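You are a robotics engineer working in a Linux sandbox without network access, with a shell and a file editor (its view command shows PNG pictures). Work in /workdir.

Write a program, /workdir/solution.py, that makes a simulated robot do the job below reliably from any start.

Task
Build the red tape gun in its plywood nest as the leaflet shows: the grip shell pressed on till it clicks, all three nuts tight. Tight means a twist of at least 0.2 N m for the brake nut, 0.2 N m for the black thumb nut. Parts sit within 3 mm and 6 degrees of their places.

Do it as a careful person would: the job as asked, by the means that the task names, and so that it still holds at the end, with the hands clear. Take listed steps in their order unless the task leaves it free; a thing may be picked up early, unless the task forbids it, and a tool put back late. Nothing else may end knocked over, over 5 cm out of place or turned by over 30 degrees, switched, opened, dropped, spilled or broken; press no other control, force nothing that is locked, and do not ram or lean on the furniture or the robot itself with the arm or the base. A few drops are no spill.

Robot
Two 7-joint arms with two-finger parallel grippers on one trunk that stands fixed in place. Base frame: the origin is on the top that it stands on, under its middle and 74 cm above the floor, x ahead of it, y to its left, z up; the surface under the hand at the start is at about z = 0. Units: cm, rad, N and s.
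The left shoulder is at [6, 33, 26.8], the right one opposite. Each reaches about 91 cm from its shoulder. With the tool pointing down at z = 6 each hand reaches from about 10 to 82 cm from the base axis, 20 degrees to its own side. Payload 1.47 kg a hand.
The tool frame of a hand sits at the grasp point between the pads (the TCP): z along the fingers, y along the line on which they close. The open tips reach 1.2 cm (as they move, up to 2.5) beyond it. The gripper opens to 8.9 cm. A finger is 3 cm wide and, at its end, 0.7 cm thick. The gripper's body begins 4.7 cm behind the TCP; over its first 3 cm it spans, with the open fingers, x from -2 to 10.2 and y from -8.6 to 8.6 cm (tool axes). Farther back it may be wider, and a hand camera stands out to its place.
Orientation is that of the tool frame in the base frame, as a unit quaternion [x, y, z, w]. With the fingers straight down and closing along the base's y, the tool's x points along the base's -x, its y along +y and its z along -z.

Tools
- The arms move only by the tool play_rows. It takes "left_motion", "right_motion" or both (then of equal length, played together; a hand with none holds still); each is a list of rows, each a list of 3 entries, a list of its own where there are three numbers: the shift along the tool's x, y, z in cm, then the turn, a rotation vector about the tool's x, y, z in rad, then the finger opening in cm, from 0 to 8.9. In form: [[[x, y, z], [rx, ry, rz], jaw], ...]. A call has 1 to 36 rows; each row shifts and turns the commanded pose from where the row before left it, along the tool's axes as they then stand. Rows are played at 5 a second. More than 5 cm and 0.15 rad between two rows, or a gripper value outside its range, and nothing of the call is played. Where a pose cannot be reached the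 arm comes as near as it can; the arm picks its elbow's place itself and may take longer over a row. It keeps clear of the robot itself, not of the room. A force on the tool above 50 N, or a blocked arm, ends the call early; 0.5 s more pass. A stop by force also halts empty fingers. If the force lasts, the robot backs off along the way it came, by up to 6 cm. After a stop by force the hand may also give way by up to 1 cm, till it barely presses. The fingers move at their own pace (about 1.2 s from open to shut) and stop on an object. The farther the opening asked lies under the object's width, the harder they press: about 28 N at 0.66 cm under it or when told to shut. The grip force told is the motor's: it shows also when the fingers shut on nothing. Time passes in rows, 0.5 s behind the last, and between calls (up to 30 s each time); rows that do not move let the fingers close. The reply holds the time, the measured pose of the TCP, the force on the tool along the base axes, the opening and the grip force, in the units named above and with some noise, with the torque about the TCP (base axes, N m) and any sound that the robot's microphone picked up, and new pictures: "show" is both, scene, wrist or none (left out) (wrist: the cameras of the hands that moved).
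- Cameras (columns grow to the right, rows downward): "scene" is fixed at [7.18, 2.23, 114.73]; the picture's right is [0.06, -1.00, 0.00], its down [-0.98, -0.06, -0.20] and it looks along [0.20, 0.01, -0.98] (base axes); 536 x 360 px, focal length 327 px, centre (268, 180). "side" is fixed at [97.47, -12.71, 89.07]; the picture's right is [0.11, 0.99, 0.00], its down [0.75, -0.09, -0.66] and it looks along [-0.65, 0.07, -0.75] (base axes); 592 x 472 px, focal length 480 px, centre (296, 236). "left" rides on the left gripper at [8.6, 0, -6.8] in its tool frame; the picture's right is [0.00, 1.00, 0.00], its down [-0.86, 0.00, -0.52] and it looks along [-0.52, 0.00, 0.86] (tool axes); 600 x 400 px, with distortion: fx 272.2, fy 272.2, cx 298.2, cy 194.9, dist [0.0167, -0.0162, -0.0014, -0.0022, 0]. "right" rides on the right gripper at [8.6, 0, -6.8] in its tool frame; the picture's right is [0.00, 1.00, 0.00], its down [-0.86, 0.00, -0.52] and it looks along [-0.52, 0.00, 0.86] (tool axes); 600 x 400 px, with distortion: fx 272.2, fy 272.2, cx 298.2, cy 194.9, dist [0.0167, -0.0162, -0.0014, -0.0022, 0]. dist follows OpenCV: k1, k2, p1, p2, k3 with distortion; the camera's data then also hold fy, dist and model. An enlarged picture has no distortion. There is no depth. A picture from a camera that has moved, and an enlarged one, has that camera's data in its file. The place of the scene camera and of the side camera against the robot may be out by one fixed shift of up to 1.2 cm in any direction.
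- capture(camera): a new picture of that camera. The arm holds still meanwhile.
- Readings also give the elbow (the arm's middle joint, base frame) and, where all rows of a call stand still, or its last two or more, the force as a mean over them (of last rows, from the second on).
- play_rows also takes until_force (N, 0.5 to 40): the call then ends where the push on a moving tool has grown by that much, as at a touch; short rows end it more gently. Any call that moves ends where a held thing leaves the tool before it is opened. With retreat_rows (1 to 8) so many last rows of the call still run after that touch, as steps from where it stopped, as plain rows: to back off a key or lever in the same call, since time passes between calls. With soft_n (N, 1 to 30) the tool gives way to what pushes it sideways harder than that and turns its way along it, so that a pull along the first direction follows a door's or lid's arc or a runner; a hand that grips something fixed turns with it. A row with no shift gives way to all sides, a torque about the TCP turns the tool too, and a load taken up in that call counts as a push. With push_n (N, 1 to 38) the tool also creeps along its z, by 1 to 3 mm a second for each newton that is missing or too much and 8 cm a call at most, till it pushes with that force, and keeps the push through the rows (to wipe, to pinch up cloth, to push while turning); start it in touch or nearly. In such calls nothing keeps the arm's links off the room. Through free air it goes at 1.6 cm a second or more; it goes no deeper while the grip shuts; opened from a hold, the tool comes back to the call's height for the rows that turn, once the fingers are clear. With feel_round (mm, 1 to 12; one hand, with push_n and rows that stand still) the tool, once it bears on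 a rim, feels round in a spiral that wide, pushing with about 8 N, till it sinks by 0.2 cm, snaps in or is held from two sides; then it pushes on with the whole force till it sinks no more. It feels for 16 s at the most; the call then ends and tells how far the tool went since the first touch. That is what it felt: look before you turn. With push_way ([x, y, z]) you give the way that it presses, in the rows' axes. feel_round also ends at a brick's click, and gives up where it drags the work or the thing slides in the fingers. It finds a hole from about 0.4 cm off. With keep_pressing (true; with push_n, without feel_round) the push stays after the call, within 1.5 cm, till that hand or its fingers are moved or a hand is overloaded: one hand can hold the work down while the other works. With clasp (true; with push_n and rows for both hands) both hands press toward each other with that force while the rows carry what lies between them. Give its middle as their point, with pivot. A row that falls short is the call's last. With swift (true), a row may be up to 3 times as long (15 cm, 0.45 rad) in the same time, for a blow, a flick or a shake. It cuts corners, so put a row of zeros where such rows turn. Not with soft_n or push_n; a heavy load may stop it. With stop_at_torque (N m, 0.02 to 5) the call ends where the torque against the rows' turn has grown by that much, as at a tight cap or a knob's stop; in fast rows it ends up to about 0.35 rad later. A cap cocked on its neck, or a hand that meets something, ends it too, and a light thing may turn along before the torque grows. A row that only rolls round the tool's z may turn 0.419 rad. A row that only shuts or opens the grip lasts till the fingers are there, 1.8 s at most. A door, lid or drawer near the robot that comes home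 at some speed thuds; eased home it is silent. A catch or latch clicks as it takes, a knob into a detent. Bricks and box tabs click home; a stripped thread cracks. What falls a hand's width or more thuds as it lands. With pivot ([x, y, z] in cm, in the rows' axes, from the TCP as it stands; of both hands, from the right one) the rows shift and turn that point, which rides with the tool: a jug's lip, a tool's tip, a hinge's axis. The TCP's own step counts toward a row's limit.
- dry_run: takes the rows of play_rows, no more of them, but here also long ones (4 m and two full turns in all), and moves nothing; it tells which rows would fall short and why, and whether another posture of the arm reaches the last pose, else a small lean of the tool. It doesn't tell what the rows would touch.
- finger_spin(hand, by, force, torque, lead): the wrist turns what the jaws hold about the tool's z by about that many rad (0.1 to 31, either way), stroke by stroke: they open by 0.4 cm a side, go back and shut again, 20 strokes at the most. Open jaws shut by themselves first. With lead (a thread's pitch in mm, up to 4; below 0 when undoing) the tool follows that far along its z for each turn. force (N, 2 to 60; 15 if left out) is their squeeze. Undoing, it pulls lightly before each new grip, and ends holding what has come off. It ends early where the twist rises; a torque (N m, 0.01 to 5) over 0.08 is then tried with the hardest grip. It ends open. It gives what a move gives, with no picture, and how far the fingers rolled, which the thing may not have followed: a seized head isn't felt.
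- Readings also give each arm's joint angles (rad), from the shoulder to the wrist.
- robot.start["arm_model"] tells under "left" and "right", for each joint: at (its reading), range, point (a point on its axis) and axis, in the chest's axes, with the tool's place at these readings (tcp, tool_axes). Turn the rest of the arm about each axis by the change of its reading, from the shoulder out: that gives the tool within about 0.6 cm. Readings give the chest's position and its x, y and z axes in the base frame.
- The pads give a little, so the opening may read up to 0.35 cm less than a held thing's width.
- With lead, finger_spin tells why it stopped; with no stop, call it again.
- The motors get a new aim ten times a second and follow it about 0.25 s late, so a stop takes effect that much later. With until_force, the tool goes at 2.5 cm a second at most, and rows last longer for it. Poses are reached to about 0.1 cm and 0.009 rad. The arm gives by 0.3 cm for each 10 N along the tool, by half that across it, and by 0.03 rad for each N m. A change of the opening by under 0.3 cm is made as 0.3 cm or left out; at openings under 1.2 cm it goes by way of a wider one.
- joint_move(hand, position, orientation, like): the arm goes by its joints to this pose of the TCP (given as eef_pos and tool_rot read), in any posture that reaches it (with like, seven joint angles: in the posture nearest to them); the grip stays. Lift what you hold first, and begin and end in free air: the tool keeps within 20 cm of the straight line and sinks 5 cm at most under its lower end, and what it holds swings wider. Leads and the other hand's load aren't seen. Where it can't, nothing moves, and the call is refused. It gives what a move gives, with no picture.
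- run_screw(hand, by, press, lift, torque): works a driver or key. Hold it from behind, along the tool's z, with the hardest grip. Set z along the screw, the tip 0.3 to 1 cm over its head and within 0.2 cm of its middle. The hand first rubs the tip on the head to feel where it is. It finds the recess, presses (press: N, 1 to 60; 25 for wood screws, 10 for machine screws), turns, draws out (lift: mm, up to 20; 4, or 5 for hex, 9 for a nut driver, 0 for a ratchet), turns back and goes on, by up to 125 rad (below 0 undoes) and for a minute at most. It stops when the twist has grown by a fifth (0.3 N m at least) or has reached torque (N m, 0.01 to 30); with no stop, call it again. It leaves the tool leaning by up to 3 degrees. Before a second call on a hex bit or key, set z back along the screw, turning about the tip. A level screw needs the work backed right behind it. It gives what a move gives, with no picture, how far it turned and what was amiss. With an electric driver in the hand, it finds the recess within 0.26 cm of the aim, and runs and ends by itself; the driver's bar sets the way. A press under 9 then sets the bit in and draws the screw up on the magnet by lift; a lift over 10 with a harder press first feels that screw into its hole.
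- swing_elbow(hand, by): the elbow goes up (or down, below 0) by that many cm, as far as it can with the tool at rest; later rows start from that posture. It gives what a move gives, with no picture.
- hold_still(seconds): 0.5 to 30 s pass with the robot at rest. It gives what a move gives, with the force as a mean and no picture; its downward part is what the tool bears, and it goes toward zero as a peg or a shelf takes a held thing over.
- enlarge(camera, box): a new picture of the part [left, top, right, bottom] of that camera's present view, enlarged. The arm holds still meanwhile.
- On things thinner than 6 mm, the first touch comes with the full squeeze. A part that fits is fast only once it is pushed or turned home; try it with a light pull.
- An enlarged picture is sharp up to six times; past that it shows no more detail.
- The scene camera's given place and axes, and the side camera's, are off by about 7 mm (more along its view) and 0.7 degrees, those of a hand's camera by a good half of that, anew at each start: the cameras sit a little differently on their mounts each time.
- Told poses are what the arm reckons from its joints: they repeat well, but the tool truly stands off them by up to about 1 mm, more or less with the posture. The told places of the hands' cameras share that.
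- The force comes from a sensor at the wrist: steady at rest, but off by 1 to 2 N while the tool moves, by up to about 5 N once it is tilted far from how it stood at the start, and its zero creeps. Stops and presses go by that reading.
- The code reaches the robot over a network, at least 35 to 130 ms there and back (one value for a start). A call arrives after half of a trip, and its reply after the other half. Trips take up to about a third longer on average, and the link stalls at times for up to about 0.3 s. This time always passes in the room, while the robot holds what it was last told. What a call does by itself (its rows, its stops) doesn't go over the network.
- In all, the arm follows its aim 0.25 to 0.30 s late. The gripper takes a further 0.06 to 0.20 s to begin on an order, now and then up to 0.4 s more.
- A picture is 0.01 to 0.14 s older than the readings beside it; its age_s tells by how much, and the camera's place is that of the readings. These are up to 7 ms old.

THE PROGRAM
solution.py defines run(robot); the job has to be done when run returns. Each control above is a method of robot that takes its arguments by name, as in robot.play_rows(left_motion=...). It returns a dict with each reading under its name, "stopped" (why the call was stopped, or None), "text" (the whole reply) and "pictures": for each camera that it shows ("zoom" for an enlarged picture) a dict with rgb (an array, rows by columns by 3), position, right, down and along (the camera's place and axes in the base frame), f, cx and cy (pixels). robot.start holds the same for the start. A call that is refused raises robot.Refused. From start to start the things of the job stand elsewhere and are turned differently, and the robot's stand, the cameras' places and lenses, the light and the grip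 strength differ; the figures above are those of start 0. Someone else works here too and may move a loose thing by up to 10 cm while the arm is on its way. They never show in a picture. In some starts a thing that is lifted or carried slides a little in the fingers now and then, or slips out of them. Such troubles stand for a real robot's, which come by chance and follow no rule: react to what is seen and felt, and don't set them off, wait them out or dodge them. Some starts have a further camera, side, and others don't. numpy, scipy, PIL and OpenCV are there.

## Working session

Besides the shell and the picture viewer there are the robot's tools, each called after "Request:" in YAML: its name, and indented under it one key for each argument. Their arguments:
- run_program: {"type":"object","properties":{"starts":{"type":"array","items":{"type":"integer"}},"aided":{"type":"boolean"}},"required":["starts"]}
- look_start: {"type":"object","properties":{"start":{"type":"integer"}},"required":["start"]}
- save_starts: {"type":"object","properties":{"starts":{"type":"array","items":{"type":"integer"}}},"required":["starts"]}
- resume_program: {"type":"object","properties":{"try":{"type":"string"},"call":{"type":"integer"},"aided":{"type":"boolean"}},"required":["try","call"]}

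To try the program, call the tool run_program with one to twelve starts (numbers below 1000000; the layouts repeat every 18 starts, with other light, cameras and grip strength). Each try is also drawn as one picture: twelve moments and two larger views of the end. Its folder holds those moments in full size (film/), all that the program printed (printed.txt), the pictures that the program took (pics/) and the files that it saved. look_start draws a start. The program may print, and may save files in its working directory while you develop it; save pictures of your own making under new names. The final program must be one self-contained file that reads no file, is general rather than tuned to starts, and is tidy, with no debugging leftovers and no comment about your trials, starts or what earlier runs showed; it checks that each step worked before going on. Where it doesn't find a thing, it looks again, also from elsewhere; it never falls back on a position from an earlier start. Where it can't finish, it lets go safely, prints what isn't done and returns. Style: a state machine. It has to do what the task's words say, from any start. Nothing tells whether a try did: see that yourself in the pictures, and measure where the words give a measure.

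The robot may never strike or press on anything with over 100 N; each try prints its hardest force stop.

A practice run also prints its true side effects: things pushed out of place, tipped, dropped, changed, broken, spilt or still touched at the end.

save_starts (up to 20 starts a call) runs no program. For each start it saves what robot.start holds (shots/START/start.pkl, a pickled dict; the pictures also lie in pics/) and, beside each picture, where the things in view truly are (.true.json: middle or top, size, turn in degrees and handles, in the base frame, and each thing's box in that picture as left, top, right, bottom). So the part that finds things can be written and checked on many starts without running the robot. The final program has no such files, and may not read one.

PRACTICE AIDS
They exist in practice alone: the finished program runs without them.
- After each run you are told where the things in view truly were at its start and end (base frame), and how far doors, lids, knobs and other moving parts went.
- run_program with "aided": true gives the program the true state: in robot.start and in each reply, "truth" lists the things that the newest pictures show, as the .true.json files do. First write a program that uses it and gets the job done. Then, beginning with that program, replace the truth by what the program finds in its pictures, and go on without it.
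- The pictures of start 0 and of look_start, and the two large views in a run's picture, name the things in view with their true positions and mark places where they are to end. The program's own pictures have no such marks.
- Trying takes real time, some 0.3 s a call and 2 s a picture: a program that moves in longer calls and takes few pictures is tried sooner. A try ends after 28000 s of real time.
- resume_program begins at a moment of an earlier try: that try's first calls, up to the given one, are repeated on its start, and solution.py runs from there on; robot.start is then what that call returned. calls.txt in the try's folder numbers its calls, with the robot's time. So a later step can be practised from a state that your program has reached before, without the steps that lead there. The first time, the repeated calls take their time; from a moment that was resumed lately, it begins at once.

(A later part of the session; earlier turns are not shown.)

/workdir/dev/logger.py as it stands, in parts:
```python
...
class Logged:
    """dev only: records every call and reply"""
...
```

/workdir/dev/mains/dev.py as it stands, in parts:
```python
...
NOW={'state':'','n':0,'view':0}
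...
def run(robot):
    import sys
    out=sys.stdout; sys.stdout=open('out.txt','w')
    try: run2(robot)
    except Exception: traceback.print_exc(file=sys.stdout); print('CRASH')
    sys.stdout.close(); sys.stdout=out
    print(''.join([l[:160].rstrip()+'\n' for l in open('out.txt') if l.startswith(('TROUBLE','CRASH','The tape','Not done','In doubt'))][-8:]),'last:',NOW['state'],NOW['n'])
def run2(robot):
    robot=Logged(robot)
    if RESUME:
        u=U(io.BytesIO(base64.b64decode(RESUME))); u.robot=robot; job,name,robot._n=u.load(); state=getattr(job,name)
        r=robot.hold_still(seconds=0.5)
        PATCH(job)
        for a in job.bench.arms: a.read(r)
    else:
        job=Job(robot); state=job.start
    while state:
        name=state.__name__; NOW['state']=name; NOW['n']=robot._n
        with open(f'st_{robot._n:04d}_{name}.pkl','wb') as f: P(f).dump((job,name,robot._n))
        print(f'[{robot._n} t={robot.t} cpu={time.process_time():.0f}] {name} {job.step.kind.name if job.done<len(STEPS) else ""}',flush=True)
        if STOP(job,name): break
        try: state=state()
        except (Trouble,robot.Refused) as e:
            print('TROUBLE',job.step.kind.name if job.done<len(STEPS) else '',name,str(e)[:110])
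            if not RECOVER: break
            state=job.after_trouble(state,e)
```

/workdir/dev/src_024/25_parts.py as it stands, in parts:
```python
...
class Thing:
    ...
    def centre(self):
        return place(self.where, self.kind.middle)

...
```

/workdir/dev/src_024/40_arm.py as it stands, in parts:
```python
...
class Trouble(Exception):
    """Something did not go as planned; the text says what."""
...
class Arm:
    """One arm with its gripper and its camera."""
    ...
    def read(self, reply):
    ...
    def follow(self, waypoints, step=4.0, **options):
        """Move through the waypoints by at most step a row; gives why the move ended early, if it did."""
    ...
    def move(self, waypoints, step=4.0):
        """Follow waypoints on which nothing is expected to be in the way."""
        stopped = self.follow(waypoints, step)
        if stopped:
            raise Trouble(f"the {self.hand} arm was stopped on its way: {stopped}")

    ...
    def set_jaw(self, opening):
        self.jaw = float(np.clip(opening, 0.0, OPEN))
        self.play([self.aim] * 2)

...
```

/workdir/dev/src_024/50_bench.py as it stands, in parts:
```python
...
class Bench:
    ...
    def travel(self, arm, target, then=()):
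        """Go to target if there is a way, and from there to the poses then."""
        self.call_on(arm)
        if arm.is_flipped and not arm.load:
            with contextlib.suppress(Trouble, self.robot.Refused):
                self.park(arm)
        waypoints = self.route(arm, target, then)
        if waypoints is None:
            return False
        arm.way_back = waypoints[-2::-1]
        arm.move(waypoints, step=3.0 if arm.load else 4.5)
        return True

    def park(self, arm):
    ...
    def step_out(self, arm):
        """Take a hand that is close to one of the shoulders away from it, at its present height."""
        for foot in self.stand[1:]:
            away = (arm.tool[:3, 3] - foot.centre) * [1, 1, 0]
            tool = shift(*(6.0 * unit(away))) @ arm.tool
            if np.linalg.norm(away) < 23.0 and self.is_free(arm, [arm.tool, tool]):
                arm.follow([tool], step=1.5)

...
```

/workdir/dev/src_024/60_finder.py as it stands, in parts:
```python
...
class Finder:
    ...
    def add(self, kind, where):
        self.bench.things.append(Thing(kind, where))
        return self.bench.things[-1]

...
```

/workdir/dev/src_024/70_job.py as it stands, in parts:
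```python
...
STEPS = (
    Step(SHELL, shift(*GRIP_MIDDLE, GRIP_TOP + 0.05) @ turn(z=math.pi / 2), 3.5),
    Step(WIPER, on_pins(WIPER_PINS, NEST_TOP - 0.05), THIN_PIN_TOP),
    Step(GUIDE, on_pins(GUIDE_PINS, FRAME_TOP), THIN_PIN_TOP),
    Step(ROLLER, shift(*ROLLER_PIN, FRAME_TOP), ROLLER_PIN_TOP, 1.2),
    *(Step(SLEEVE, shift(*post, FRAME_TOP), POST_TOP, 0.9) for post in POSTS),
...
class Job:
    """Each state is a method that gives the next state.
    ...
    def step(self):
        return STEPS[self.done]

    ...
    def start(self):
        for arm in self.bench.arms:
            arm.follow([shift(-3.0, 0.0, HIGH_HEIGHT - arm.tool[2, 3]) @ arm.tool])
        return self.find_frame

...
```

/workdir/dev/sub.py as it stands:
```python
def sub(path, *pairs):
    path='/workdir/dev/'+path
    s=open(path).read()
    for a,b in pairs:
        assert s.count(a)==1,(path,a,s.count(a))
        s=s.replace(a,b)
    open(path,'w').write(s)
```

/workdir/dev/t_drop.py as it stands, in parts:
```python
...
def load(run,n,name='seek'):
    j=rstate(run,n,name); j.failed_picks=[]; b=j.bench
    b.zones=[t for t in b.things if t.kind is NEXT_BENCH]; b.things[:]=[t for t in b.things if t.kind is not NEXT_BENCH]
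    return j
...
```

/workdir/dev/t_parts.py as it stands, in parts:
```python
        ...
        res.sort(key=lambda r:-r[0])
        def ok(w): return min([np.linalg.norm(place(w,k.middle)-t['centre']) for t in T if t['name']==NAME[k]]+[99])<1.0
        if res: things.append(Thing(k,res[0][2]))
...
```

```bash
cd /workdir; python - <<'E'
import pickle
f=open('runs/024_start13/log.pkl','rb')
for i in range(230):
    n,k,q=pickle.load(f)
    if i in (0,222,223): print(n,[x for x in q if x not in('text',)][:40], str(q.get('truth'))[:900])
E
cat > dev/exp/drop.py <<'E'

# dev only: open the jaws at a random row of the rise or the carry, once a part; skip parts that are given up
import sys as _sys
DROP={'rng':None,'done':set(),'rows':None,'steps':(), 'truth':{}}
def install_drops(job,steps,seed=0):
    DROP['steps']=steps; DROP['job']=job
    DROP['rng']=np.random.default_rng(seed+int(abs(job.robot.start['left_eef_pos'][0])*1000))
    _play=Arm.play
    def play(s,poses,**o):
        if s.load and job.done in DROP['steps'] and job.done not in DROP['done'] and NOW['state'] in('grasp','carry') and job.after_grasp==job.carry and len(poses)>3:
            rng=DROP['rng']
            if NOW['state']=='carry' or rng.random()<0.3:
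                k=len(poses)-2 if NOW['state']=='grasp' else int(rng.integers(len(poses)//4,len(poses)-2))
                DROP['done'].add(job.done)
                rows=s.rows(poses[:k+2])
                for r in rows[max(0,k-1):]: r[2]=min(8.9,s.width+1.0)
                s.read(s.robot.play_rows(**{f'{s.hand}_motion':rows},show='none'))
                s.set_jaw(0.0)
                print('DROP',s.load.kind.name,NOW['state'],k,len(poses),s.tool[:3,3].round(1))
                return 'the held thing left the tool'
        return _play(s,poses,**o)
    Arm.play=play
    _gu=Job.give_up
    def give_up(j):
        _gu(j); print('SKIPPED',j.step.kind.name)
        if j.part in j.finder.loose: j.finder.loose.remove(j.part)
        j.done+=1; return j.choose_part
    Job.give_up=give_up
    _dump=Logged._dump
    def dump(s,name,k,r):
        for t in r.get('truth') or []:
            if isinstance(t,dict) and t.get('name','').endswith(job.step.kind.name if job.done<len(STEPS) else '?'): DROP['truth'][str(np.round(np.array(t.get('middle',t.get('top')))/3))]=t
        _dump(s,name,k,r)
    Logged._dump=dump
    _seek=Job.seek
    def seek(j):
        DROP['truth'].clear()
        try: return _seek(j)
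        finally: print('   SEEK',j.step.kind.name,'believed',j.part and (j.part.centre.round(1),j.part.where[2,:3].round(2)),'truth',[(t.get('middle'),t.get('size')) for t in DROP['truth'].values()])
    Job.seek=seek
E
sed -i 's/        job=Job(robot); state=job.start/        job=Job(robot); state=job.start; PATCH(job)/' dev/mains/dev.py
sed -i "s/l.startswith(('TROUBLE','CRASH','The tape','Not done','In doubt'))\]\[-8:\]/l.startswith(('TROUBLE','CRASH','The tape','Not done','In doubt','SKIP'))][-10:]/" dev/mains/dev.py
```

```text
start ['stopped', 't', 'left_eef_pos', 'left_tool_rot', 'left_force', 'left_torque', 'left_gripper_width', 'left_grip_force', 'left_joint angles', 'left_elbow', 'right_eef_pos', 'right_tool_rot', 'right_force', 'right_torque', 'right_gripper_width', 'right_grip_force', 'right_joint angles', 'right_elbow', 'chest position', 'chest axes', 'truth', 'arm_model', 'pictures', 'n'] [{'name': 'brake pad', 'centre': [26.7, 27.1, 2.0], 'size': [3.6, 3.6, 0.4], 'yaw': -88.0, 'tilt': 0, 'foot_top_z': [1.8, 2.2]}, {'name': 'tape hub', 'centre': [14.0, -10.5, 2.0], 'size': [8.6, 8.6, 4.0], 'yaw': 22.0, 'tilt': 0, 'foot_top_z': [0.0, 4.0]}, {'name': 'blue tape roll', 'centre': [11.7, -48.0, 2.4], 'size': [9.3, 9.3, 4.8], 'yaw': 169.0, 'tilt': 0, 'foot_top_z': [0.0, 4.8]}, {'name': 'brake spring', 'centre': [23.2, -8.0, 0.6], 'size': [1.4, 1.4, 1.2], 'yaw': 108.0, 'tilt': 0, 'foot_top_z': [0.0, 1.2]}, {'name': 'brass washer', 'centre': [27.0, 15.3, 2.0], 'size': [2.2, 2.2, 0.4], 'yaw': -88.0, 'tilt': 0, 'foot_top_z': [1.8, 2.2]}, {'name': 'tape guide', 'centre': [55.2, 25.3, 2.5], 'size': [3.6, 3.7, 5.0], 'yaw': 52.0, 'tilt': 0, 'foot_top_z': [0.0, 5.0]}, {'name': 'tape wiper', 'centre': [17.7, 9.0, 2.5], 'size': [6.4, 2.8, 5.0], 'yaw': 27.0, 'tilt': 0, 'foot_top_z':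 [0.0, 
enlarge ['stopped', '1.85 times; it has an f, cx and cy of its own', 'truth', 'pictures', 'n'] [{'name': 'brake pad', 'centre': [26.7, 27.1, 2.0], 'size': [3.6, 3.6, 0.4], 'yaw': -88.0, 'tilt': 0, 'foot_top_z': [1.8, 2.2]}, {'name': 'tape hub', 'centre': [14.0, -10.5, 2.0], 'size': [8.6, 8.6, 4.0], 'yaw': 22.0, 'tilt': 0, 'foot_top_z': [0.0, 4.0]}, {'name': 'blue tape roll', 'centre': [11.7, -48.0, 2.4], 'size': [9.3, 9.3, 4.8], 'yaw': 169.0, 'tilt': 0, 'foot_top_z': [0.0, 4.8]}, {'name': 'brake spring', 'centre': [23.2, -8.0, 0.6], 'size': [1.4, 1.4, 1.2], 'yaw': 108.0, 'tilt': 0, 'foot_top_z': [0.0, 1.2]}, {'name': 'brass washer', 'centre': [27.0, 15.3, 2.0], 'size': [2.2, 2.2, 0.4], 'yaw': -88.0, 'tilt': 0, 'foot_top_z': [1.8, 2.2]}, {'name': 'tape guide', 'centre': [55.2, 25.3, 2.5], 'size': [3.6, 3.7, 5.0], 'yaw': 52.0, 'tilt': 0, 'foot_top_z': [0.0, 5.0]}, {'name': 'tape wiper', 'centre': [17.7, 9.0, 2.5], 'size': [6.4, 2.8, 5.0], 'yaw': 27.0, 'tilt': 0, 'foot_top_z': [0.0, 
dry_run ['stopped', 'every row is in reach', 'truth', 'pictures', 'n'] [{'name': 'brake pad', 'centre': [26.7, 27.1, 2.0], 'size': [3.6, 3.6, 0.4], 'yaw': -88.0, 'tilt': 0, 'foot_top_z': [1.8, 2.2]}, {'name': 'tape hub', 'centre': [14.0, -10.5, 2.0], 'size': [8.6, 8.6, 4.0], 'yaw': 22.0, 'tilt': 0, 'foot_top_z': [0.0, 4.0]}, {'name': 'blue tape roll', 'centre': [11.7, -48.0, 2.4], 'size': [9.3, 9.3, 4.8], 'yaw': 169.0, 'tilt': 0, 'foot_top_z': [0.0, 4.8]}, {'name': 'brake spring', 'centre': [23.2, -8.0, 0.6], 'size': [1.4, 1.4, 1.2], 'yaw': 108.0, 'tilt': 0, 'foot_top_z': [0.0, 1.2]}, {'name': 'brass washer', 'centre': [27.0, 15.3, 2.0], 'size': [2.2, 2.2, 0.4], 'yaw': -88.0, 'tilt': 0, 'foot_top_z': [1.8, 2.2]}, {'name': 'tape guide', 'centre': [55.2, 25.3, 2.5], 'size': [3.6, 3.7, 5.0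], 'yaw': 52.0, 'tilt': 0, 'foot_top_z': [0.0, 5.0]}, {'name': 'tape wiper', 'centre': [17.7, 9.0, 2.5], 'size': [6.4, 2.8, 5.0], 'yaw': 27.0, 'tilt': 0, 'foot_top_z': [0.0, 
```

```bash
cd /workdir/dev; python - <<'E'
from sub import sub
sub('src/50_bench.py',
('''        arm.move(waypoints, step=3.0 if arm.load else 4.5)
        return True
''','''        stopped = arm.follow(waypoints, step=3.0 if arm.load else 4.5)
        if stopped and "out of reach" not in stopped:
            raise Trouble(f"the {arm.hand} arm was stopped on its way: {stopped}")
        if stopped:
            self.step_out(arm)
        return not stopped
'''))
sub('exp/drop.py',("t.get('middle',t.get('top'))","t['centre']"),("(t.get('middle'),t.get('size'))","(t['centre'],t['tilt'])"))
E
cd ..; python dev/build.py dev extra=dev/exp/drop.py patch='install_drops(job,range(6))' stop='job.done>=6'
```

```text
2294 lines
```

Request:
run_program:
  starts: [10,5,2,4]
  aided: true

```text
start 10: the program ran to its end; ended at 2032 s after 943 calls; force stops 0; side effects: none; picture: runs/025_start10/film.png
truly, at the start (base frame, cm): brake pad middle [27.5, 28.0, 2.0], turned -90.0 degrees; tape hub middle [20.1, -33.5, 2.0], turned 178.0 degrees; blue tape roll middle [32.8, -28.7, 2.4], turned 126.0 degrees; brake spring middle [47.0, 36.6, 0.6], turned -65.0 degrees; brass washer middle [27.5, 16.2, 2.0], turned -90.0 degrees; tape guide middle [44.3, 9.8, 2.5], turned 105.0 degrees; tape wiper middle [43.9, 28.2, 3.5], turned 60.0 degrees; rubber roller middle [39.0, 35.2, 2.5], turned 101.0 degrees; spacer sleeve middle [24.2, 17.9, 3.6], turned -68.0 degrees; spacer sleeve middle [16.6, 24.1, 2.6], turned 110.0 degrees; side plate middle [48.6, -31.1, 1.4], turned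 -61.0 degrees; brake nut middle [24.8, -18.8, 0.8], turned -176.0 degrees; black thumb nut middle [41.5, -47.0, 0.8], turned -78.0 degrees; black thumb nut middle [16.1, -3.6, 0.8], turned -166.0 degrees; grip shell middle [16.8, -52.0, 0.9], turned -4.0 degrees; tape gun leaflet middle [58.9, 0.0, 13.3], turned -90.0 degrees
truly, at the end (base frame, cm): brake pad middle [27.5, 28.0, 2.0], turned -90.0 degrees; tape hub middle [20.1, -33.5, 2.0], turned 178.0 degrees; blue tape roll middle [32.8, -28.7, 2.4], turned 126.0 degrees; brake spring middle [47.0, 36.6, 0.6], turned -65.0 degrees; brass washer middle [27.5, 16.2, 2.0], turned -90.0 degrees; tape guide middle [44.3, 9.8, 2.5], turned 105.0 degrees; tape wiper middle [43.9, 28.2, 3.5], turned 60.0 degrees; rubber roller middle [39.0, 35.2, 2.5], turned 101.0 degrees; spacer sleeve middle [24.2, 17.9, 3.6], turned -68.0 degrees; spacer sleeve middle [16.6, 24.1, 2.6], turned 110.0 degrees; side plate middle [48.6, -31.1, 1.4], turned -61.0 degrees; brake nut middle [24.8, -18.8, 0.8], turned -176.0 degrees; black thumb nut middle [41.5, -47.0, 0.8], turned -78.0 degrees; black thumb nut middle [16.1, -3.6, 0.8], turned -166.0 degrees; grip shell middle [20.8, -55.7, 0.9], turned -16.0 degrees
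TROUBLE spacer sleeve approach the right arm found no way to its rest
TROUBLE spacer sleeve seek the right arm found no way to its rest
TROUBLE spacer sleeve seek the right arm found no way to its rest
TROUBLE spacer sleeve seek the right arm found no way to its rest
TROUBLE spacer sleeve seek the right arm found no way to its rest
TROUBLE spacer sleeve seek the right arm found no way to its rest
TROUBLE spacer sleeve seek the right arm found no way to its rest
TROUBLE spacer sleeve seek the right arm found no way to its rest
TROUBLE spacer sleeve seek the right arm found no way to its rest
SKIPPED spacer sleeve
 last: choose_part 943

start 5: the program ran to its end; ended at 2498 s after 1100 calls; force stops 0; side effects: none; picture: runs/025_start5/film.png
truly, at the start (base frame, cm): brake pad middle [29.7, 17.8, 2.0], turned -89.0 degrees; tape hub middle [21.5, -31.8, 2.0], turned 73.0 degrees; blue tape roll middle [16.9, -52.2, 2.4], turned -33.0 degrees; brake spring middle [23.7, 6.0, 0.6], turned 142.0 degrees; brass washer middle [29.9, 6.0, 2.0], turned -89.0 degrees; tape guide middle [47.7, 25.2, 2.5], turned 175.0 degrees; tape wiper middle [9.5, -8.0, 2.5], turned -111.0 degrees; rubber roller middle [12.1, 5.9, 2.5], turned -150.0 degrees; spacer sleeve middle [44.2, 8.5, 3.6], turned -139.0 degrees; spacer sleeve middle [49.4, 9.1, 3.6], turned -72.0 degrees; side plate middle [45.7, -40.5, 1.4], turned -102.0 degrees; brake nut middle [44.8, -57.5, 0.8], turned -177.0 degrees; black thumb nut middle [33.7, -60.3, 0.8], turned -117.0 degrees; black thumb nut middle [27.2, -41.5, 0.8], turned -165.0 degrees; grip shell middle [58.0, -55.4, 0.9], turned -13.0 degrees; peg board middle [38.1, 12.0, 1.2], turned -89.0 degrees
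truly, at the end (base frame, cm): brake pad middle [29.7, 17.8, 2.0], turned -89.0 degrees; tape hub middle [21.5, -31.8, 2.0], turned 73.0 degrees; blue tape roll middle [16.9, -52.2, 2.4], turned -33.0 degrees; brake spring middle [23.7, 6.0, 0.6], turned 142.0 degrees; brass washer middle [29.9, 6.0, 2.0], turned -89.0 degrees; tape guide middle [13.8, -16.4, 1.2], turned -56.0 degrees; tape wiper middle [43.1, -26.7, 3.9], turned -90.0 degrees; rubber roller middle [40.7, -21.5, 3.7], turned 0.0 degrees; spacer sleeve middle [39.7, -26.2, 3.8], turned -106.0 degrees; spacer sleeve middle [37.9, -16.5, 3.8], turned 0.0 degrees; side plate middle [45.7, -40.5, 1.4], turned -102.0 degrees; brake nut middle [44.8, -57.5, 0.8], turned -177.0 degrees; black thumb nut middle [33.7, -60.3, 0.8], turned -117.0 degrees; black thumb nut middle [27.2, -41.5, 0.8], turned -165.0 degrees; grip shell middle [32.7, -10.1, 3.6], turned 90.0 degrees; tape gun frame middle [36.5, -15.8, 5.0], turned -90.0 degrees
TROUBLE tape guide grasp the left arm was stopped on its way: stopped in row 4 (left hand): the held thing left the tool; the commanded
TROUBLE tape guide grasp the left arm was stopped on its way: stopped in row 4 (left hand): the held thing left the tool; the commanded
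TROUBLE tape guide approach no hand can take the tape guide
TROUBLE tape guide grasp the left arm was stopped on its way: stopped in row 6 (left hand): the held thing left the tool; the commanded
TROUBLE tape guide grasp the left arm was stopped on its way: stopped in row 5 (left hand): the held thing left the tool; the commanded
SKIPPED tape guide
TROUBLE rubber roller carry the right arm was stopped on its way: the held thing left the tool
TROUBLE spacer sleeve carry the right arm was stopped on its way: the held thing left the tool
TROUBLE spacer sleeve set_down the right arm was stopped on its way: stopped in row 23 (right hand): the held thing left the tool; the comman
TROUBLE spacer sleeve carry the right arm was stopped on its way: the held thing left the tool
 last: choose_part 1100

start 2: the program ran to its end; ended at 6504 s after 2777 calls; force stops 0; side effects: none; picture: runs/025_start2/film.png
truly, at the start (base frame, cm): brake pad middle [28.7, 36.9, 2.0], turned -91.0 degrees; tape hub middle [24.0, -20.4, 2.0], turned -94.0 degrees; blue tape roll middle [22.6, -35.1, 2.4], turned -84.0 degrees; brake spring middle [37.2, 30.1, 1.6], turned 155.0 degrees; brass washer middle [28.4, 25.1, 2.0], turned -91.0 degrees; tape guide middle [48.9, 44.9, 2.5], turned -17.0 degrees; tape wiper middle [36.4, 21.4, 3.5], turned 169.0 degrees; rubber roller middle [21.3, 17.5, 2.5], turned -70.0 degrees; spacer sleeve middle [31.6, 26.6, 3.6], turned 12.0 degrees; spacer sleeve middle [16.1, 21.8, 2.6], turned -119.0 degrees; side plate middle [40.6, -22.9, 1.4], turned -67.0 degrees; brake nut middle [58.6, -20.0, 0.8], turned -5.0 degrees; black thumb nut middle [58.9, -25.3, 0.8], turned 21.0 degrees; black thumb nut middle [23.8, -11.8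, 0.8], turned -27.0 degrees; grip shell middle [38.2, -40.8, 0.9], turned 10.0 degrees; tape gun leaflet middle [60.2, 11.6, 13.3], turned -90.0 degrees
truly, at the end (base frame, cm): brake pad middle [28.7, 36.9, 2.0], turned -91.0 degrees; tape hub middle [24.0, -20.4, 2.0], turned -94.0 degrees; blue tape roll middle [22.6, -35.1, 2.4], turned -84.0 degrees; brake spring middle [37.3, 30.1, 1.6], turned 155.0 degrees; brass washer middle [28.4, 25.1, 2.0], turned -91.0 degrees; tape guide middle [45.6, 13.8, 1.2], turned -3.0 degrees; tape wiper middle [43.1, -6.7, 3.9], turned -90.0 degrees; rubber roller middle [40.7, -1.5, 3.7], turned -87.0 degrees; spacer sleeve middle [39.6, 6.3, 2.0], turned -2.0 degrees; spacer sleeve middle [37.9, 3.6, 3.8], turned -175.0 degrees; side plate middle [40.6, -22.9, 1.4], turned -67.0 degrees; brake nut middle [58.6, -20.0, 0.8], turned -5.0 degrees; black thumb nut middle [58.9, -25.3, 0.8], turned 21.0 degrees; black thumb nut middle [23.8, -11.8, 0.8], turned -27.0 degrees; grip shell middle [32.7, 9.9, 3.6], turned -90.0 degrees; tape gun frame middle [36.5, 4.2, 5.0], turned -90.0 degrees
TROUBLE spacer sleeve carry the left arm was stopped on its way: the held thing left the tool
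TROUBLE spacer sleeve seek the spacer sleeve was not found again
TROUBLE spacer sleeve seek the spacer sleeve was not found again
TROUBLE spacer sleeve seek the spacer sleeve was not found again
TROUBLE spacer sleeve seek the spacer sleeve was not found again
TROUBLE spacer sleeve seek the spacer sleeve was not found again
TROUBLE spacer sleeve seek the spacer sleeve was not found again
TROUBLE spacer sleeve seek the spacer sleeve was not found again
TROUBLE spacer sleeve seek the spacer sleeve was not found again
SKIPPED spacer sleeve
 last: choose_part 2777

start 4: the program ran to its end; ended at 6708 s after 3049 calls; force stops 0; side effects: none; picture: runs/025_start4/film.png
truly, at the start (base frame, cm): brake pad middle [27.5, 38.0, 2.0], turned -90.0 degrees; tape hub middle [18.2, 11.4, 2.0], turned 42.0 degrees; blue tape roll middle [21.0, -10.1, 2.4], turned -86.0 degrees; brake spring middle [18.9, 23.3, 0.6], turned 153.0 degrees; brass washer middle [27.5, 26.2, 2.0], turned -90.0 degrees; tape guide middle [16.7, 45.1, 2.5], turned 69.0 degrees; tape wiper middle [33.3, 30.8, 3.5], turned -19.0 degrees; rubber roller middle [30.3, 19.4, 2.5], turned -25.0 degrees; spacer sleeve middle [41.5, 32.2, 3.6], turned -13.0 degrees; spacer sleeve middle [49.6, 19.9, 2.6], turned 53.0 degrees; side plate middle [43.9, -24.5, 1.4], turned -92.0 degrees; brake nut middle [36.5, -15.2, 0.8], turned -145.0 degrees; black thumb nut middle [57.1, -25.0, 0.8], turned -102.0 degrees; black thumb nut middle [25.0, -30.3, 0.8], turned -75.0 degrees; grip shell middle [36.6, -38.4, 0.9], turned 70.0 degrees; tape gun leaflet middle [62.0, 3.4, 13.3], turned -90.0 degrees
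truly, at the end (base frame, cm): brake pad middle [27.5, 37.0, 2.0], turned -87.0 degrees; tape hub middle [18.2, 11.4, 2.0], turned 42.0 degrees; blue tape roll middle [21.0, -10.1, 2.4], turned -86.0 degrees; brake spring middle [18.9, 23.3, 0.6], turned 153.0 degrees; brass washer middle [27.5, 26.2, 2.0], turned -90.0 degrees; tape guide middle [32.8, 23.7, 2.2], turned -101.0 degrees; tape wiper middle [42.9, -2.1, 6.0], turned -96.0 degrees; rubber roller middle [40.7, -1.4, 3.7], turned 112.0 degrees; spacer sleeve middle [37.9, 3.6, 3.8], turned -45.0 degrees; spacer sleeve middle [39.7, -6.1, 3.8], turned 18.0 degrees; side plate middle [43.9, -24.5, 1.4], turned -92.0 degrees; brake nut middle [36.5, -15.2, 0.8], turned -145.0 degrees; black thumb nut middle [57.1, -25.0, 0.8], turned -102.0 degrees; black thumb nut middle [25.0, -30.3, 0.8], turned -75.0 degrees; grip shell middle [35.5, -2.3, 3.0], turned 49.0 degrees; tape gun leaflet middle [62.0, 3.4, 13.3], turned -90.0 degrees
TROUBLE tape guide grasp the left arm was stopped on its way: stopped in row 4 (left hand): the held thing left the tool; the commanded
TROUBLE tape guide grasp the left arm was stopped on its way: stopped in row 5 (left hand): the held thing left the tool; the commanded
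TROUBLE tape guide carry the left arm was stopped on its way: the held thing left the tool
TROUBLE tape guide grasp the left arm was stopped on its way: left hand out of reach, approached as far as the arm can: row 1 (row 1: t
TROUBLE tape guide set_down the left arm was stopped on its way: stopped in row 35 (left hand): the held thing left the tool; the commande
TROUBLE tape guide grasp the left arm was stopped on its way: stopped in row 6 (left hand): the held thing left the tool; the commanded
SKIPPED tape guide
TROUBLE rubber roller grasp the left arm was stopped on its way: the held thing left the tool
TROUBLE spacer sleeve carry the left arm was stopped on its way: the held thing left the tool
TROUBLE spacer sleeve carry the left arm was stopped on its way: the held thing left the tool
 last: choose_part 3049
```

```bash
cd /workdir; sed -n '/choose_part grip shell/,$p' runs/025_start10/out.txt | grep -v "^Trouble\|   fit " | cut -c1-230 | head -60
```

```text
[189 t=426.8 cpu=90] choose_part grip shell
[189 t=426.8 cpu=90] approach grip shell
   pick right w=3.40 tilt=-0.00 aside=0.00 overlap=1.12 tcp=[ 18.6 -52.1   2.8] -> carry
[193 t=436.8 cpu=90] locate grip shell
[196 t=438.2 cpu=90] seek grip shell
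   confirm grip shell [ 20.9 -54.8   0.9] 0.74 (array([ 21. , -54.7,   0.9]), array([0., 0., 1.])) v60 5s
   search grip shell (array([ 21. , -54.7,   0.9]), 0.0) 11
   SEEK grip shell believed (array([ 21. , -54.7,   0.9]), array([0., 0., 1.])) truth [([21.0, -54.7, 0.9], 0)]
[214 t=480.2 cpu=102] approach grip shell
   pick right w=3.40 tilt=0.00 aside=0.00 overlap=1.00 tcp=[ 19.  -54.6   3. ] -> carry
[216 t=488.5 cpu=102] locate grip shell
[219 t=489.9 cpu=102] grasp grip shell
DROP grip shell grasp 4 6 [ 19.1 -54.6  10.1]
   mv r to z=10.09 err=[-0.    0.02  0.01] rot=[ 0.002 -0.004  0.002] F=[ 0.1  0.  -0.8] w=0.0 the held thing left the tool
TROUBLE grip shell grasp the right arm was stopped on its way: the held thing left the tool
[224 t=498.6 cpu=102] recover grip shell
[226 t=502.3 cpu=102] seek grip shell
   confirm grip shell [ 21.8 -55.7   0.8] 0.0 False v68 3s
   confirm grip shell [ 27.4 -57.3   0.8] 0.0 False v71 2s
   search grip shell None 36
   confirm grip shell [ 6.6 41.7  1.7] 0.0 False v92 2s
   confirm grip shell [12.8 37.9  0.8] 0.0 False v95 2s
   confirm grip shell [5.2 1.1 0.8] 0.0 False v98 3s
   search grip shell None 42
   SEEK grip shell believed (array([ 21.2, -54.7,   0.8]), array([-0.,  0.,  1.])) truth [([20.8, -55.7, 0.9], 0)]
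TROUBLE grip shell seek the grip shell was not found again
[350 t=780.5 cpu=182] recover grip shell
[352 t=785.2 cpu=182] seek grip shell
   confirm grip shell [ 22.6 -56.1   0.8] 0.0 False v104 3s
   confirm grip shell [ 17.  -54.5   0.8] 0.0 False v107 3s
   search grip shell None 34
   confirm grip shell [ 18.  -55.3   0.8] 0.0 False v128 3s
   confirm grip shell [-6.  -6.1  0.8] 0.0 False v128 5s
   search grip shell None 36
   SEEK grip shell believed (array([ 21.2, -54.7,   0.8]), array([-0.,  0.,  1.])) truth [([20.8, -55.7, 0.9], 0)]
TROUBLE grip shell seek the grip shell was not found again
[478 t=1024.5 cpu=254] recover grip shell
[480 t=1028.8 cpu=254] seek grip shell
   confirm grip shell [ 22.6 -56.1   0.8] 0.0 False v134 2s
   confirm grip shell [ 17.  -54.5   0.8] 0.0 False v137 3s
   search grip shell None 36
   confirm grip shell [ -6.  -31.8   0.7] 0.0 False v157 4s
   confirm grip shell [12.8 39.5  0.8] 0.0 False v160 2s
   confirm grip shell [ -2.4 -38.1   0.8] 0.0 False v163 2s
   search grip shell None 49
   SEEK grip shell believed (array([ 21.2, -54.7,   0.8]), array([-0.,  0.,  1.])) truth [([20.8, -55.7, 0.9], 0)]
TROUBLE grip shell seek the grip shell was not found again
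[627 t=1316.9 cpu=340] recover grip shell
[630 t=1323.0 cpu=340] seek grip shell
   confirm grip shell [ 21.8 -56.1   0.8] 0.0 False v169 2s
   confirm grip shell [ 27.4 -57.7   0.8] 0.0 False v172 2s
   search grip shell None 33
   confirm grip shell [21.9 38.8  1.7] 0.0 False v193 2s
   confirm grip shell [ -5.1 -26.6   0.9] 0.0 False v196 3s
   confirm grip shell [ 18.8 -55.3   0.8] 0.0 False v199 3s
   confirm grip shell [ -2.  -28.1   0.8] 0.0 False v202 3s
   search grip shell None 32
   SEEK grip shell believed (array([ 21.2, -54.7,   0.8]), array([-0.,  0.,  1.])) truth [([20.8, -55.7, 0.9], 0)]
TROUBLE grip shell seek the grip shell was not found again
[762 t=1599.0 cpu=407] recover grip shell
```

```bash
cd /workdir; sed -n '/choose_part grip shell/,$p' runs/025_start5/out.txt | grep -v "^Trouble\|   fit \|\] recover\|\] locate\|\] let_go\|\] next_part\|\] lower\|\] engage\|press\|   search" | cut -c1-210 | head -190
```

```text
[213 t=442.4 cpu=59] choose_part grip shell
[213 t=442.4 cpu=59] approach grip shell
   pick right w=3.40 tilt=-0.00 aside=0.00 overlap=1.12 tcp=[ 57.9 -55.4   2.8] -> carry
[218 t=451.6 cpu=60] grasp grip shell
DROP grip shell grasp 4 6 [ 58.  -55.4   9.8]
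   mv r to z=9.84 err=[-0.01 -0.02  0.  ] rot=[0. 0. 0.] F=[-0.1 -0.4  0.1] w=0.0 the held thing left the tool
TROUBLE grip shell grasp the right arm was stopped on its way: the held thing left the tool
[225 t=463.8 cpu=60] seek grip shell
   confirm grip shell [ 57.3 -57.1   0.9] 0.71 (array([ 57.3, -57.1,   0.9]), array([-0., -0.,  1.])) v69 4s
   SEEK grip shell believed (array([ 57.3, -57.1,   0.9]), array([-0., -0.,  1.])) truth [([57.3, -57.1, 0.9], 0)]
[243 t=495.7 cpu=65] approach grip shell
   pick right w=3.40 tilt=-0.00 aside=0.00 overlap=1.12 tcp=[ 57.3 -57.1   2.9] -> carry
[248 t=504.0 cpu=65] grasp grip shell
[252 t=510.5 cpu=65] carry grip shell
[254 t=517.5 cpu=65] align grip shell
   mv r to z=5.63 err=[0.06 0.05 0.11] rot=[ 0.005  0.002 -0.002] F=[-0.7 -0.8  2.4] w=3.4 
   mv r to z=5.50 err=[0.03 0.03 0.22] rot=[ 0.006  0.001 -0.004] F=[ 0.5 -1.9  4.9] w=3.4 
[266 t=528.4 cpu=66] inspect grip shell
[272 t=534.0 cpu=66] snap grip shell
   mv r to z=6.69 err=[0.07 0.03 0.37] rot=[ 0.003 -0.     0.003] F=[-0.1 -0.5  1.2] w=0.0 TOUCH
   SOUND heard snap
[280 t=548.3 cpu=66] inspect grip shell
[286 t=553.7 cpu=66] choose_part tape wiper
[286 t=553.7 cpu=66] approach tape wiper
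   pick right w=1.10 tilt=-0.00 aside=0.00 overlap=1.92 tcp=[ 9.7 -6.   5.5] -> carry
[291 t=559.5 cpu=67] grasp tape wiper
[295 t=566.4 cpu=67] carry tape wiper
   SOUND heard thud
DROP tape wiper carry 6 21 [24.2 -7.6 15.9]
   mv r to z=12.66 err=[-18.31  17.29   3.24] rot=[ 0.005  0.004 -0.224] F=[-0.4 -0.4  0.1] w=0.0 the held thing left the tool
TROUBLE tape wiper carry the right arm was stopped on its way: the held thing left the tool
[300 t=573.7 cpu=67] seek tape wiper
   confirm tape wiper [19.6 -9.6  0.5] 0.81 (array([19.6, -9.5,  0.4]), array([-0.09,  1.  , -0.  ])) v88 7s
   SEEK tape wiper believed (array([19.6, -9.5,  0.4]), array([-0.09,  1.  , -0.  ])) truth [([19.6, -9.5, 0.3], 90)]
[320 t=628.3 cpu=91] approach tape wiper
   pick right w=5.00 tilt=3.05 aside=0.00 overlap=0.90 tcp=[20.1 -7.6  2.5] -> set_down
[327 t=656.3 cpu=99] grasp tape wiper
[331 t=662.6 cpu=99] set_down tape wiper
   mv r to z=5.44 err=[-0.03  0.05 -0.06] rot=[ 0.002 -0.002 -0.001] F=[-0.5  0.   0.2] w=5.0 
   mv r to z=3.84 err=[-0.    0.09  0.03] rot=[ 0.002 -0.002 -0.001] F=[-0.2  0.   0.1] w=5.0 
   mv r to z=10.87 err=[ 0.02  0.   -0.02] rot=[0. 0. 0.] F=[-0.4 -0.3  0. ] w=5.68 
[337 t=703.2 cpu=134] seek tape wiper
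   confirm tape wiper [44.2 -6.   1.8] 0.78 (array([44.3, -6. ,  1.8]), array([-0.09,  1.  ,  0.  ])) v97 11s
   SEEK tape wiper believed (array([44.3, -6. ,  1.8]), array([-0.09,  1.  ,  0.  ])) truth [([44.2, -5.9, 1.7], 90)]
[355 t=761.0 cpu=176] approach tape wiper
   pick right w=6.80 tilt=-0.77 aside=0.00 overlap=0.94 tcp=[44.5 -7.5  3.6] -> set_down
[360 t=784.8 cpu=181] grasp tape wiper
[364 t=791.5 cpu=181] set_down tape wiper
   mv r to z=5.70 err=[-0.01 -0.1  -0.1 ] rot=[-0.002 -0.005  0.   ] F=[-0.3 -0.2  0.2] w=6.72 
   mv r to z=4.10 err=[ 0.03 -0.06 -0.03] rot=[-0.002 -0.005  0.   ] F=[-0.3 -0.3 -0.1] w=6.72 
   mv r to z=11.07 err=[0.07 0.04 0.04] rot=[ 0.002  0.001 -0.002] F=[-0.2 -0.1 -0.1] w=7.52 
[370 t=801.6 cpu=181] seek tape wiper
   confirm tape wiper [17.1 -5.2  2.5] 0.82 (array([17. , -5.2,  2.5]), array([-0.,  0.,  1.])) v106 6s
   SEEK tape wiper believed (array([17. , -5.2,  2.5]), array([-0.,  0.,  1.])) truth [([17.0, -5.3, 2.5], 0)]
[389 t=830.3 cpu=189] approach tape wiper
   pick right w=1.10 tilt=0.00 aside=0.00 overlap=1.92 tcp=[15.1 -5.2  5.5] -> carry
[394 t=841.2 cpu=190] grasp tape wiper
[398 t=848.1 cpu=190] carry tape wiper
[400 t=852.8 cpu=190] align tape wiper
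   mv r to z=10.01 err=[-0.02  0.01 -0.01] rot=[-0.001 -0.004  0.001] F=[-0.7 -0.3  0.2] w=1.04 
   mv r to z=6.86 err=[ 0.06 -0.04  0.03] rot=[-0.001 -0.003  0.001] F=[-0.5  0.   1.2] w=1.04 
[412 t=865.3 cpu=190] inspect tape wiper
[418 t=871.0 cpu=191] choose_part tape guide
[418 t=871.0 cpu=191] approach tape guide
   pick left w=1.10 tilt=0.00 aside=0.00 overlap=1.92 tcp=[48.5 25.4  5.5] -> carry
[426 t=883.5 cpu=191] grasp tape guide
[430 t=890.4 cpu=191] carry tape guide
DROP tape guide carry 29 36 [49.8 20.  15.9]
   mv l to z=12.68 err=[ 8.86 38.52  3.25] rot=[-0.007 -0.004 -2.278] F=[ 0.  -0.7 -0.9] w=0.0 the held thing left the tool
TROUBLE tape guide carry the left arm was stopped on its way: the held thing left the tool
[435 t=896.2 cpu=191] seek tape guide
   confirm tape guide [58.8 23.7  1.1] 0.7 (array([58.8, 23.8,  1.2]), array([-0.  , -1.  , -0.01])) v123 6s
   SEEK tape guide believed (array([58.8, 23.8,  1.2]), array([-0.  , -1.  , -0.01])) truth [([58.7, 23.8, 1.2], 90)]
[453 t=962.0 cpu=272] approach tape guide
   pick left w=4.54 tilt=-0.78 aside=0.00 overlap=0.52 tcp=[59.1 25.5  2.9] -> set_down
[456 t=972.9 cpu=274] approach tape guide
   pick left w=4.54 tilt=-0.58 aside=0.50 overlap=0.50 tcp=[59.  25.3  2.7] -> set_down
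[459 t=978.7 cpu=278] approach tape guide
   pick left w=4.54 tilt=1.28 aside=0.00 overlap=0.58 tcp=[59.  25.1  2.9] -> set_down
[464 t=991.3 cpu=281] grasp tape guide
   mv l to z=9.91 err=[-0.06 -0.02 -2.1 ] rot=[0. 0. 0.] F=[ 0.3 -0.6 -1.4] w=3.44 stopped in row 4 (left hand): the held thing left the tool; the commanded pose is now the measured one
TROUBLE tape guide grasp the left arm was stopped on its way: stopped in row 4 (left hand): the held thing left the tool; the commanded
[470 t=1001.6 cpu=281] seek tape guide
   confirm tape guide [47.3  9.   3.4] 0.33 (array([47.4, 10.1,  2.1]), array([ 0.45, -0.89,  0.12])) v133 13s
   confirm tape guide [59.  23.   1.1] 0.76 (array([58.9, 22.9,  1.1]), array([-0.01, -1.  ,  0.01])) v136 6s
   SEEK tape guide believed (array([58.9, 22.9,  1.1]), array([-0.01, -1.  ,  0.01])) truth [([58.8, 22.9, 1.2], 90)]
[498 t=1097.7 cpu=350] approach tape guide
   pick left w=4.54 tilt=1.26 aside=0.00 overlap=0.66 tcp=[58.7 24.3  2.9] -> set_down
[503 t=1114.1 cpu=354] grasp tape guide
   mv l to z=9.93 err=[-0.07  0.03 -2.46] rot=[ 0.003 -0.005  0.001] F=[ 0.  -0.1 -1.2] w=1.84 stopped in row 4 (left hand): the held thing left the tool; the commanded pose is now the measured one
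TROUBLE tape guide grasp the left arm was stopped on its way: stopped in row 4 (left hand): the held thing left the tool; the commanded
[509 t=1124.4 cpu=354] seek tape guide
   confirm tape guide [48.3  7.8  2.5] 0.51 (array([48.6,  7.2,  1.7]), array([ 0.27, -0.96, -0.05])) v144 11s
   SEEK tape guide believed (array([48.6,  7.2,  1.7]), array([ 0.27, -0.96, -0.05])) truth [([58.9, 22.5, 1.2], 90)]
[528 t=1175.3 cpu=378] approach tape guide
TROUBLE tape guide approach no hand can take the tape guide
[530 t=1193.8 cpu=384] seek tape guide
   confirm tape guide [59.  22.3  1.3] 0.74 (array([59. , 22.5,  1.1]), array([-0.01, -1.  , -0.  ])) v150 5s
   SEEK tape guide believed (array([59. , 22.5,  1.1]), array([-0.01, -1.  , -0.  ])) truth [([58.9, 22.5, 1.2], 90)]
[548 t=1258.7 cpu=462] approach tape guide
   pick left w=4.54 tilt=1.27 aside=0.00 overlap=0.58 tcp=[58.4 23.8  2.9] -> set_down
[553 t=1276.1 cpu=466] approach tape guide
   pick left w=4.54 tilt=-1.57 aside=0.00 overlap=2.80 tcp=[58.5 23.5  2.5] -> set_down
[558 t=1287.7 cpu=469] grasp tape guide
[562 t=1294.4 cpu=469] set_down tape guide
   mv l to z=4.19 err=[-0.    0.05 -0.09] rot=[0.001 0.003 0.001] F=[ 0.1  0.2 -1.5] w=4.52 
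   mv l to z=2.59 err=[ 0.07  0.04 -0.02] rot=[0.002 0.004 0.001] F=[ 0.1  0.2 -1.1] w=4.52 TOUCH
   mv l to z=9.57 err=[-0.02  0.05  0.03] rot=[0. 0. 0.] F=[ 0.  -0.1 -1.1] w=5.2 
[568 t=1309.0 cpu=471] seek tape guide
   confirm tape guide [28.8  4.8  1.1] 0.27 (array([29. ,  4.8,  1.8]), array([-0.41, -0.89,  0.19])) v161 9s
   confirm tape guide [14.1 -8.2  1.2] 0.76 (array([14.1, -8.1,  1.2]), array([ 0., -1.,  0.])) v164 6s
   SEEK tape guide believed (array([14.1, -8.1,  1.2]), array([ 0., -1.,  0.])) truth [([14.0, -8.1, 1.2], 90)]
[595 t=1398.5 cpu=525] approach tape guide
   pick left w=4.54 tilt=-0.77 aside=0.00 overlap=0.52 tcp=[14.8 -6.5  2.9] -> set_down
[598 t=1411.5 cpu=528] approach tape guide
   pick left w=4.54 tilt=0.97 aside=1.00 overlap=0.50 tcp=[14.9 -5.8  3. ] -> set_down
[601 t=1423.6 cpu=533] approach tape guide
   pick left w=4.54 tilt=1.27 aside=0.00 overlap=0.64 tcp=[14.6 -6.9  2.9] -> set_down
[606 t=1433.4 cpu=539] grasp tape guide
   mv l to z=9.81 err=[ 0.02  0.06 -0.05] rot=[-0.003 -0.002  0.002] F=[ 0.1 -0.5 -1. ] w=2.08 stopped in row 6 (left hand): the held thing left the tool; the commanded pose is now the measured one
TROUBLE tape guide grasp the left arm was stopped on its way: stopped in row 6 (left hand): the held thing left the tool; the commanded
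[612 t=1444.1 cpu=539] seek tape guide
   confirm tape guide [ 15.1 -14.2   1.1] 0.71 (array([ 15.1, -14.3,   1.2]), array([ 0., -1., -0.])) v174 6s
   SEEK tape guide believed (array([ 15.1, -14.3,   1.2]), array([ 0., -1., -0.])) truth [([15.1, -14.2, 1.2], 90)]
[633 t=1495.3 cpu=558] approach tape guide
   pick left w=4.54 tilt=-0.77 aside=0.50 overlap=0.50 tcp=[ 16.5 -13.8   2.9] -> set_down
[636 t=1508.9 cpu=561] approach tape guide
   pick left w=4.54 tilt=1.27 aside=0.00 overlap=0.68 tcp=[ 16.4 -13.8   2.9] -> set_down
[641 t=1523.5 cpu=568] grasp tape guide
   mv l to z=9.86 err=[-0.04  0.04 -1.14] rot=[-0.002 -0.     0.002] F=[-0.2  0.  -0.9] w=1.6 stopped in row 5 (left hand): the held thing left the tool; the commanded pose is now the measured one
TROUBLE tape guide grasp the left arm was stopped on its way: stopped in row 5 (left hand): the held thing left the tool; the commanded
[648 t=1535.4 cpu=568] seek tape guide
   confirm tape guide [ 33.  -23.6   2.5] 0.27 (array([ 31.8, -22.5,   1.6]), array([ 0.01, -1.  ,  0.08])) v183 9s
   confirm tape guide [ 13.9 -16.5   1.2] 0.76 (array([ 13.9, -16.5,   1.2]), array([ 0., -1., -0.])) v186 6s
   SEEK tape guide believed (array([ 13.9, -16.5,   1.2]), array([ 0., -1., -0.])) truth [([13.8, -16.4, 1.2], 90)]
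[686 t=1644.9 cpu=627] approach tape guide
   pick left w=4.54 tilt=-0.77 aside=0.50 overlap=0.50 tcp=[ 15.1 -15.7   2.9] -> set_down
[689 t=1659.3 cpu=630] approach tape guide
[689 t=1659.3 cpu=630] give_up tape guide
SKIPPED tape guide
[689 t=1659.3 cpu=630] choose_part rubber roller
[689 t=1659.3 cpu=630] approach rubber roller
   pick right w=2.80 tilt=-0.00 aside=0.00 overlap=1.92 tcp=[12.1  5.8  5.5] -> carry
[697 t=1678.0 cpu=631] grasp rubber roller
[701 t=1684.8 cpu=631] carry rubber roller
DROP rubber roller carry 9 28 [26.2 -0.9 16. ]
   mv r to z=14.52 err=[-14.4   20.52   1.51] rot=[-0.004  0.006  1.973] F=[-0.1  0.4  0.1] w=0.0 the held thing left the tool
TROUBLE rubber roller carry the right arm was stopped on its way: the held thing left the tool
[706 t=1693.2 cpu=632] seek rubber roller
   confirm rubber roller [19.  12.3  1.3] 0.78 (array([19. , 12.4,  1.4]), array([0.22, 0.97, 0.  ])) v195 3s
   SEEK rubber roller believed (array([19. , 12.4,  1.4]), array([0.22, 0.97, 0.  ])) truth [([19.0, 12.4, 1.4], 90)]
[724 t=1726.7 cpu=637] approach rubber roller
   pick right w=2.80 tilt=-0.77 aside=0.00 overlap=1.78 tcp=[19.7  9.9  2.9] -> set_down
[729 t=1743.9 cpu=643] grasp rubber roller
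[733 t=1751.0 cpu=643] set_down rubber roller
   mv r to z=6.57 err=[0.02 0.02 0.15] rot=[-0.001 -0.004 -0.   ] F=[ 0.   0.3 -0.4] w=2.68 
   mv r to z=4.97 err=[0.02 0.09 0.15] rot=[-0.001 -0.003 -0.   ] F=[-0.3 -0.6  0.8] w=2.68 
   mv r to z=11.88 err=[ 0.04 -0.02 -0.02] rot=[ 0.    -0.001 -0.001] F=[-0.2  0.2 -0.4] w=3.52 
[739 t=1763.8 cpu=643] seek rubber roller
   confirm rubber roller [14.1  6.9  2.5] 0.84 (array([14.1,  6.9,  2.5]), array([-0.,  0.,  1.])) v204 2s
   SEEK rubber roller believed (array([14.1,  6.9,  2.5]), array([-0.,  0.,  1.])) truth [([14.1, 6.9, 2.5], 0)]
[757 t=1795.1 cpu=646] approach rubber roller
   pick right w=2.80 tilt=-0.00 aside=0.00 overlap=1.92 tcp=[14.1  6.9  5.5] -> carry
[762 t=1805.7 cpu=648] grasp rubber roller
[766 t=1812.6 cpu=648] carry rubber roller
[768 t=1817.7 cpu=648] align rubber roller
   mv r to z=11.78 err=[-0.01  0.05 -0.05] rot=[0.    0.003 0.005] F=[-0.3  0.3 -0.2] w=2.8 
   mv r to z=6.68 err=[-0.   -0.05  0.01] rot=[ 0.    -0.     0.004] F=[-0.3  0.3 -0.6] w=2.8 
[780 t=1831.4 cpu=649] inspect rubber roller
[786 t=1836.8 cpu=649] choose_part spacer sleeve
[786 t=1836.8 cpu=649] approach spacer sleeve
   pick right w=1.30 tilt=-0.00 aside=0.00 overlap=1.92 tcp=[49.4  9.   6.6] -> carry
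[791 t=1844.4 cpu=650] grasp spacer sleeve
[795 t=1851.3 cpu=650] carry spacer sleeve
   SOUND heard thud
DROP spacer sleeve carry 5 13 [43.6 -7.2 16.1]
   mv r to z=15.50 err=[5.68 9.36 0.6 ] rot=[-0.001 -0.002  0.523] F=[-0.3  0.4 -0.2] w=0.0 the held thing left the tool
TROUBLE spacer sleeve carry the right arm was stopped on its way: the held thing left the tool
[800 t=1858.0 cpu=651] seek spacer sleeve
   confirm spacer sleeve [54.   1.   2.6] 0.0 False v221 1s
   confirm spacer sleeve [49.9 -0.3  0.6] 0.86 (array([49.9, -0.3,  0.7]), array([ 0.02,  1.  , -0.  ])) v224 3s
   SEEK spacer sleeve believed (array([49.9, -0.3,  0.7]), array([ 0.02,  1.  , -0.  ])) truth [([44.2, 8.5, 3.6], 0), ([49.9, -0.3, 0.6], 90)]
[827 t=1934.7 cpu=680] approach spacer sleeve
   pick right w=1.30 tilt=-0.77 aside=0.00 overlap=0.78 tcp=[47.4 -1.3  3. ] -> set_down
[832 t=1948.5 cpu=685] grasp spacer sleeve
[836 t=1955.0 cpu=685] set_down spacer sleeve
   SOUND heard thud
   mv r to z=6.76 err=[  1.69 -16.74  11.17] rot=[ 0.26  -0.297 -0.102] F=[-0.3  0.5 -0.5] w=0.0 stopped in row 23 (right hand): the held thing left the tool; the commanded pose is now the measured one
TROUBLE spacer sleeve set_down the right arm was stopped on its way: stopped in row 23 (right hand): the held thing left the tool; the comman
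[843 t=1963.9 cpu=685] seek spacer sleeve
```

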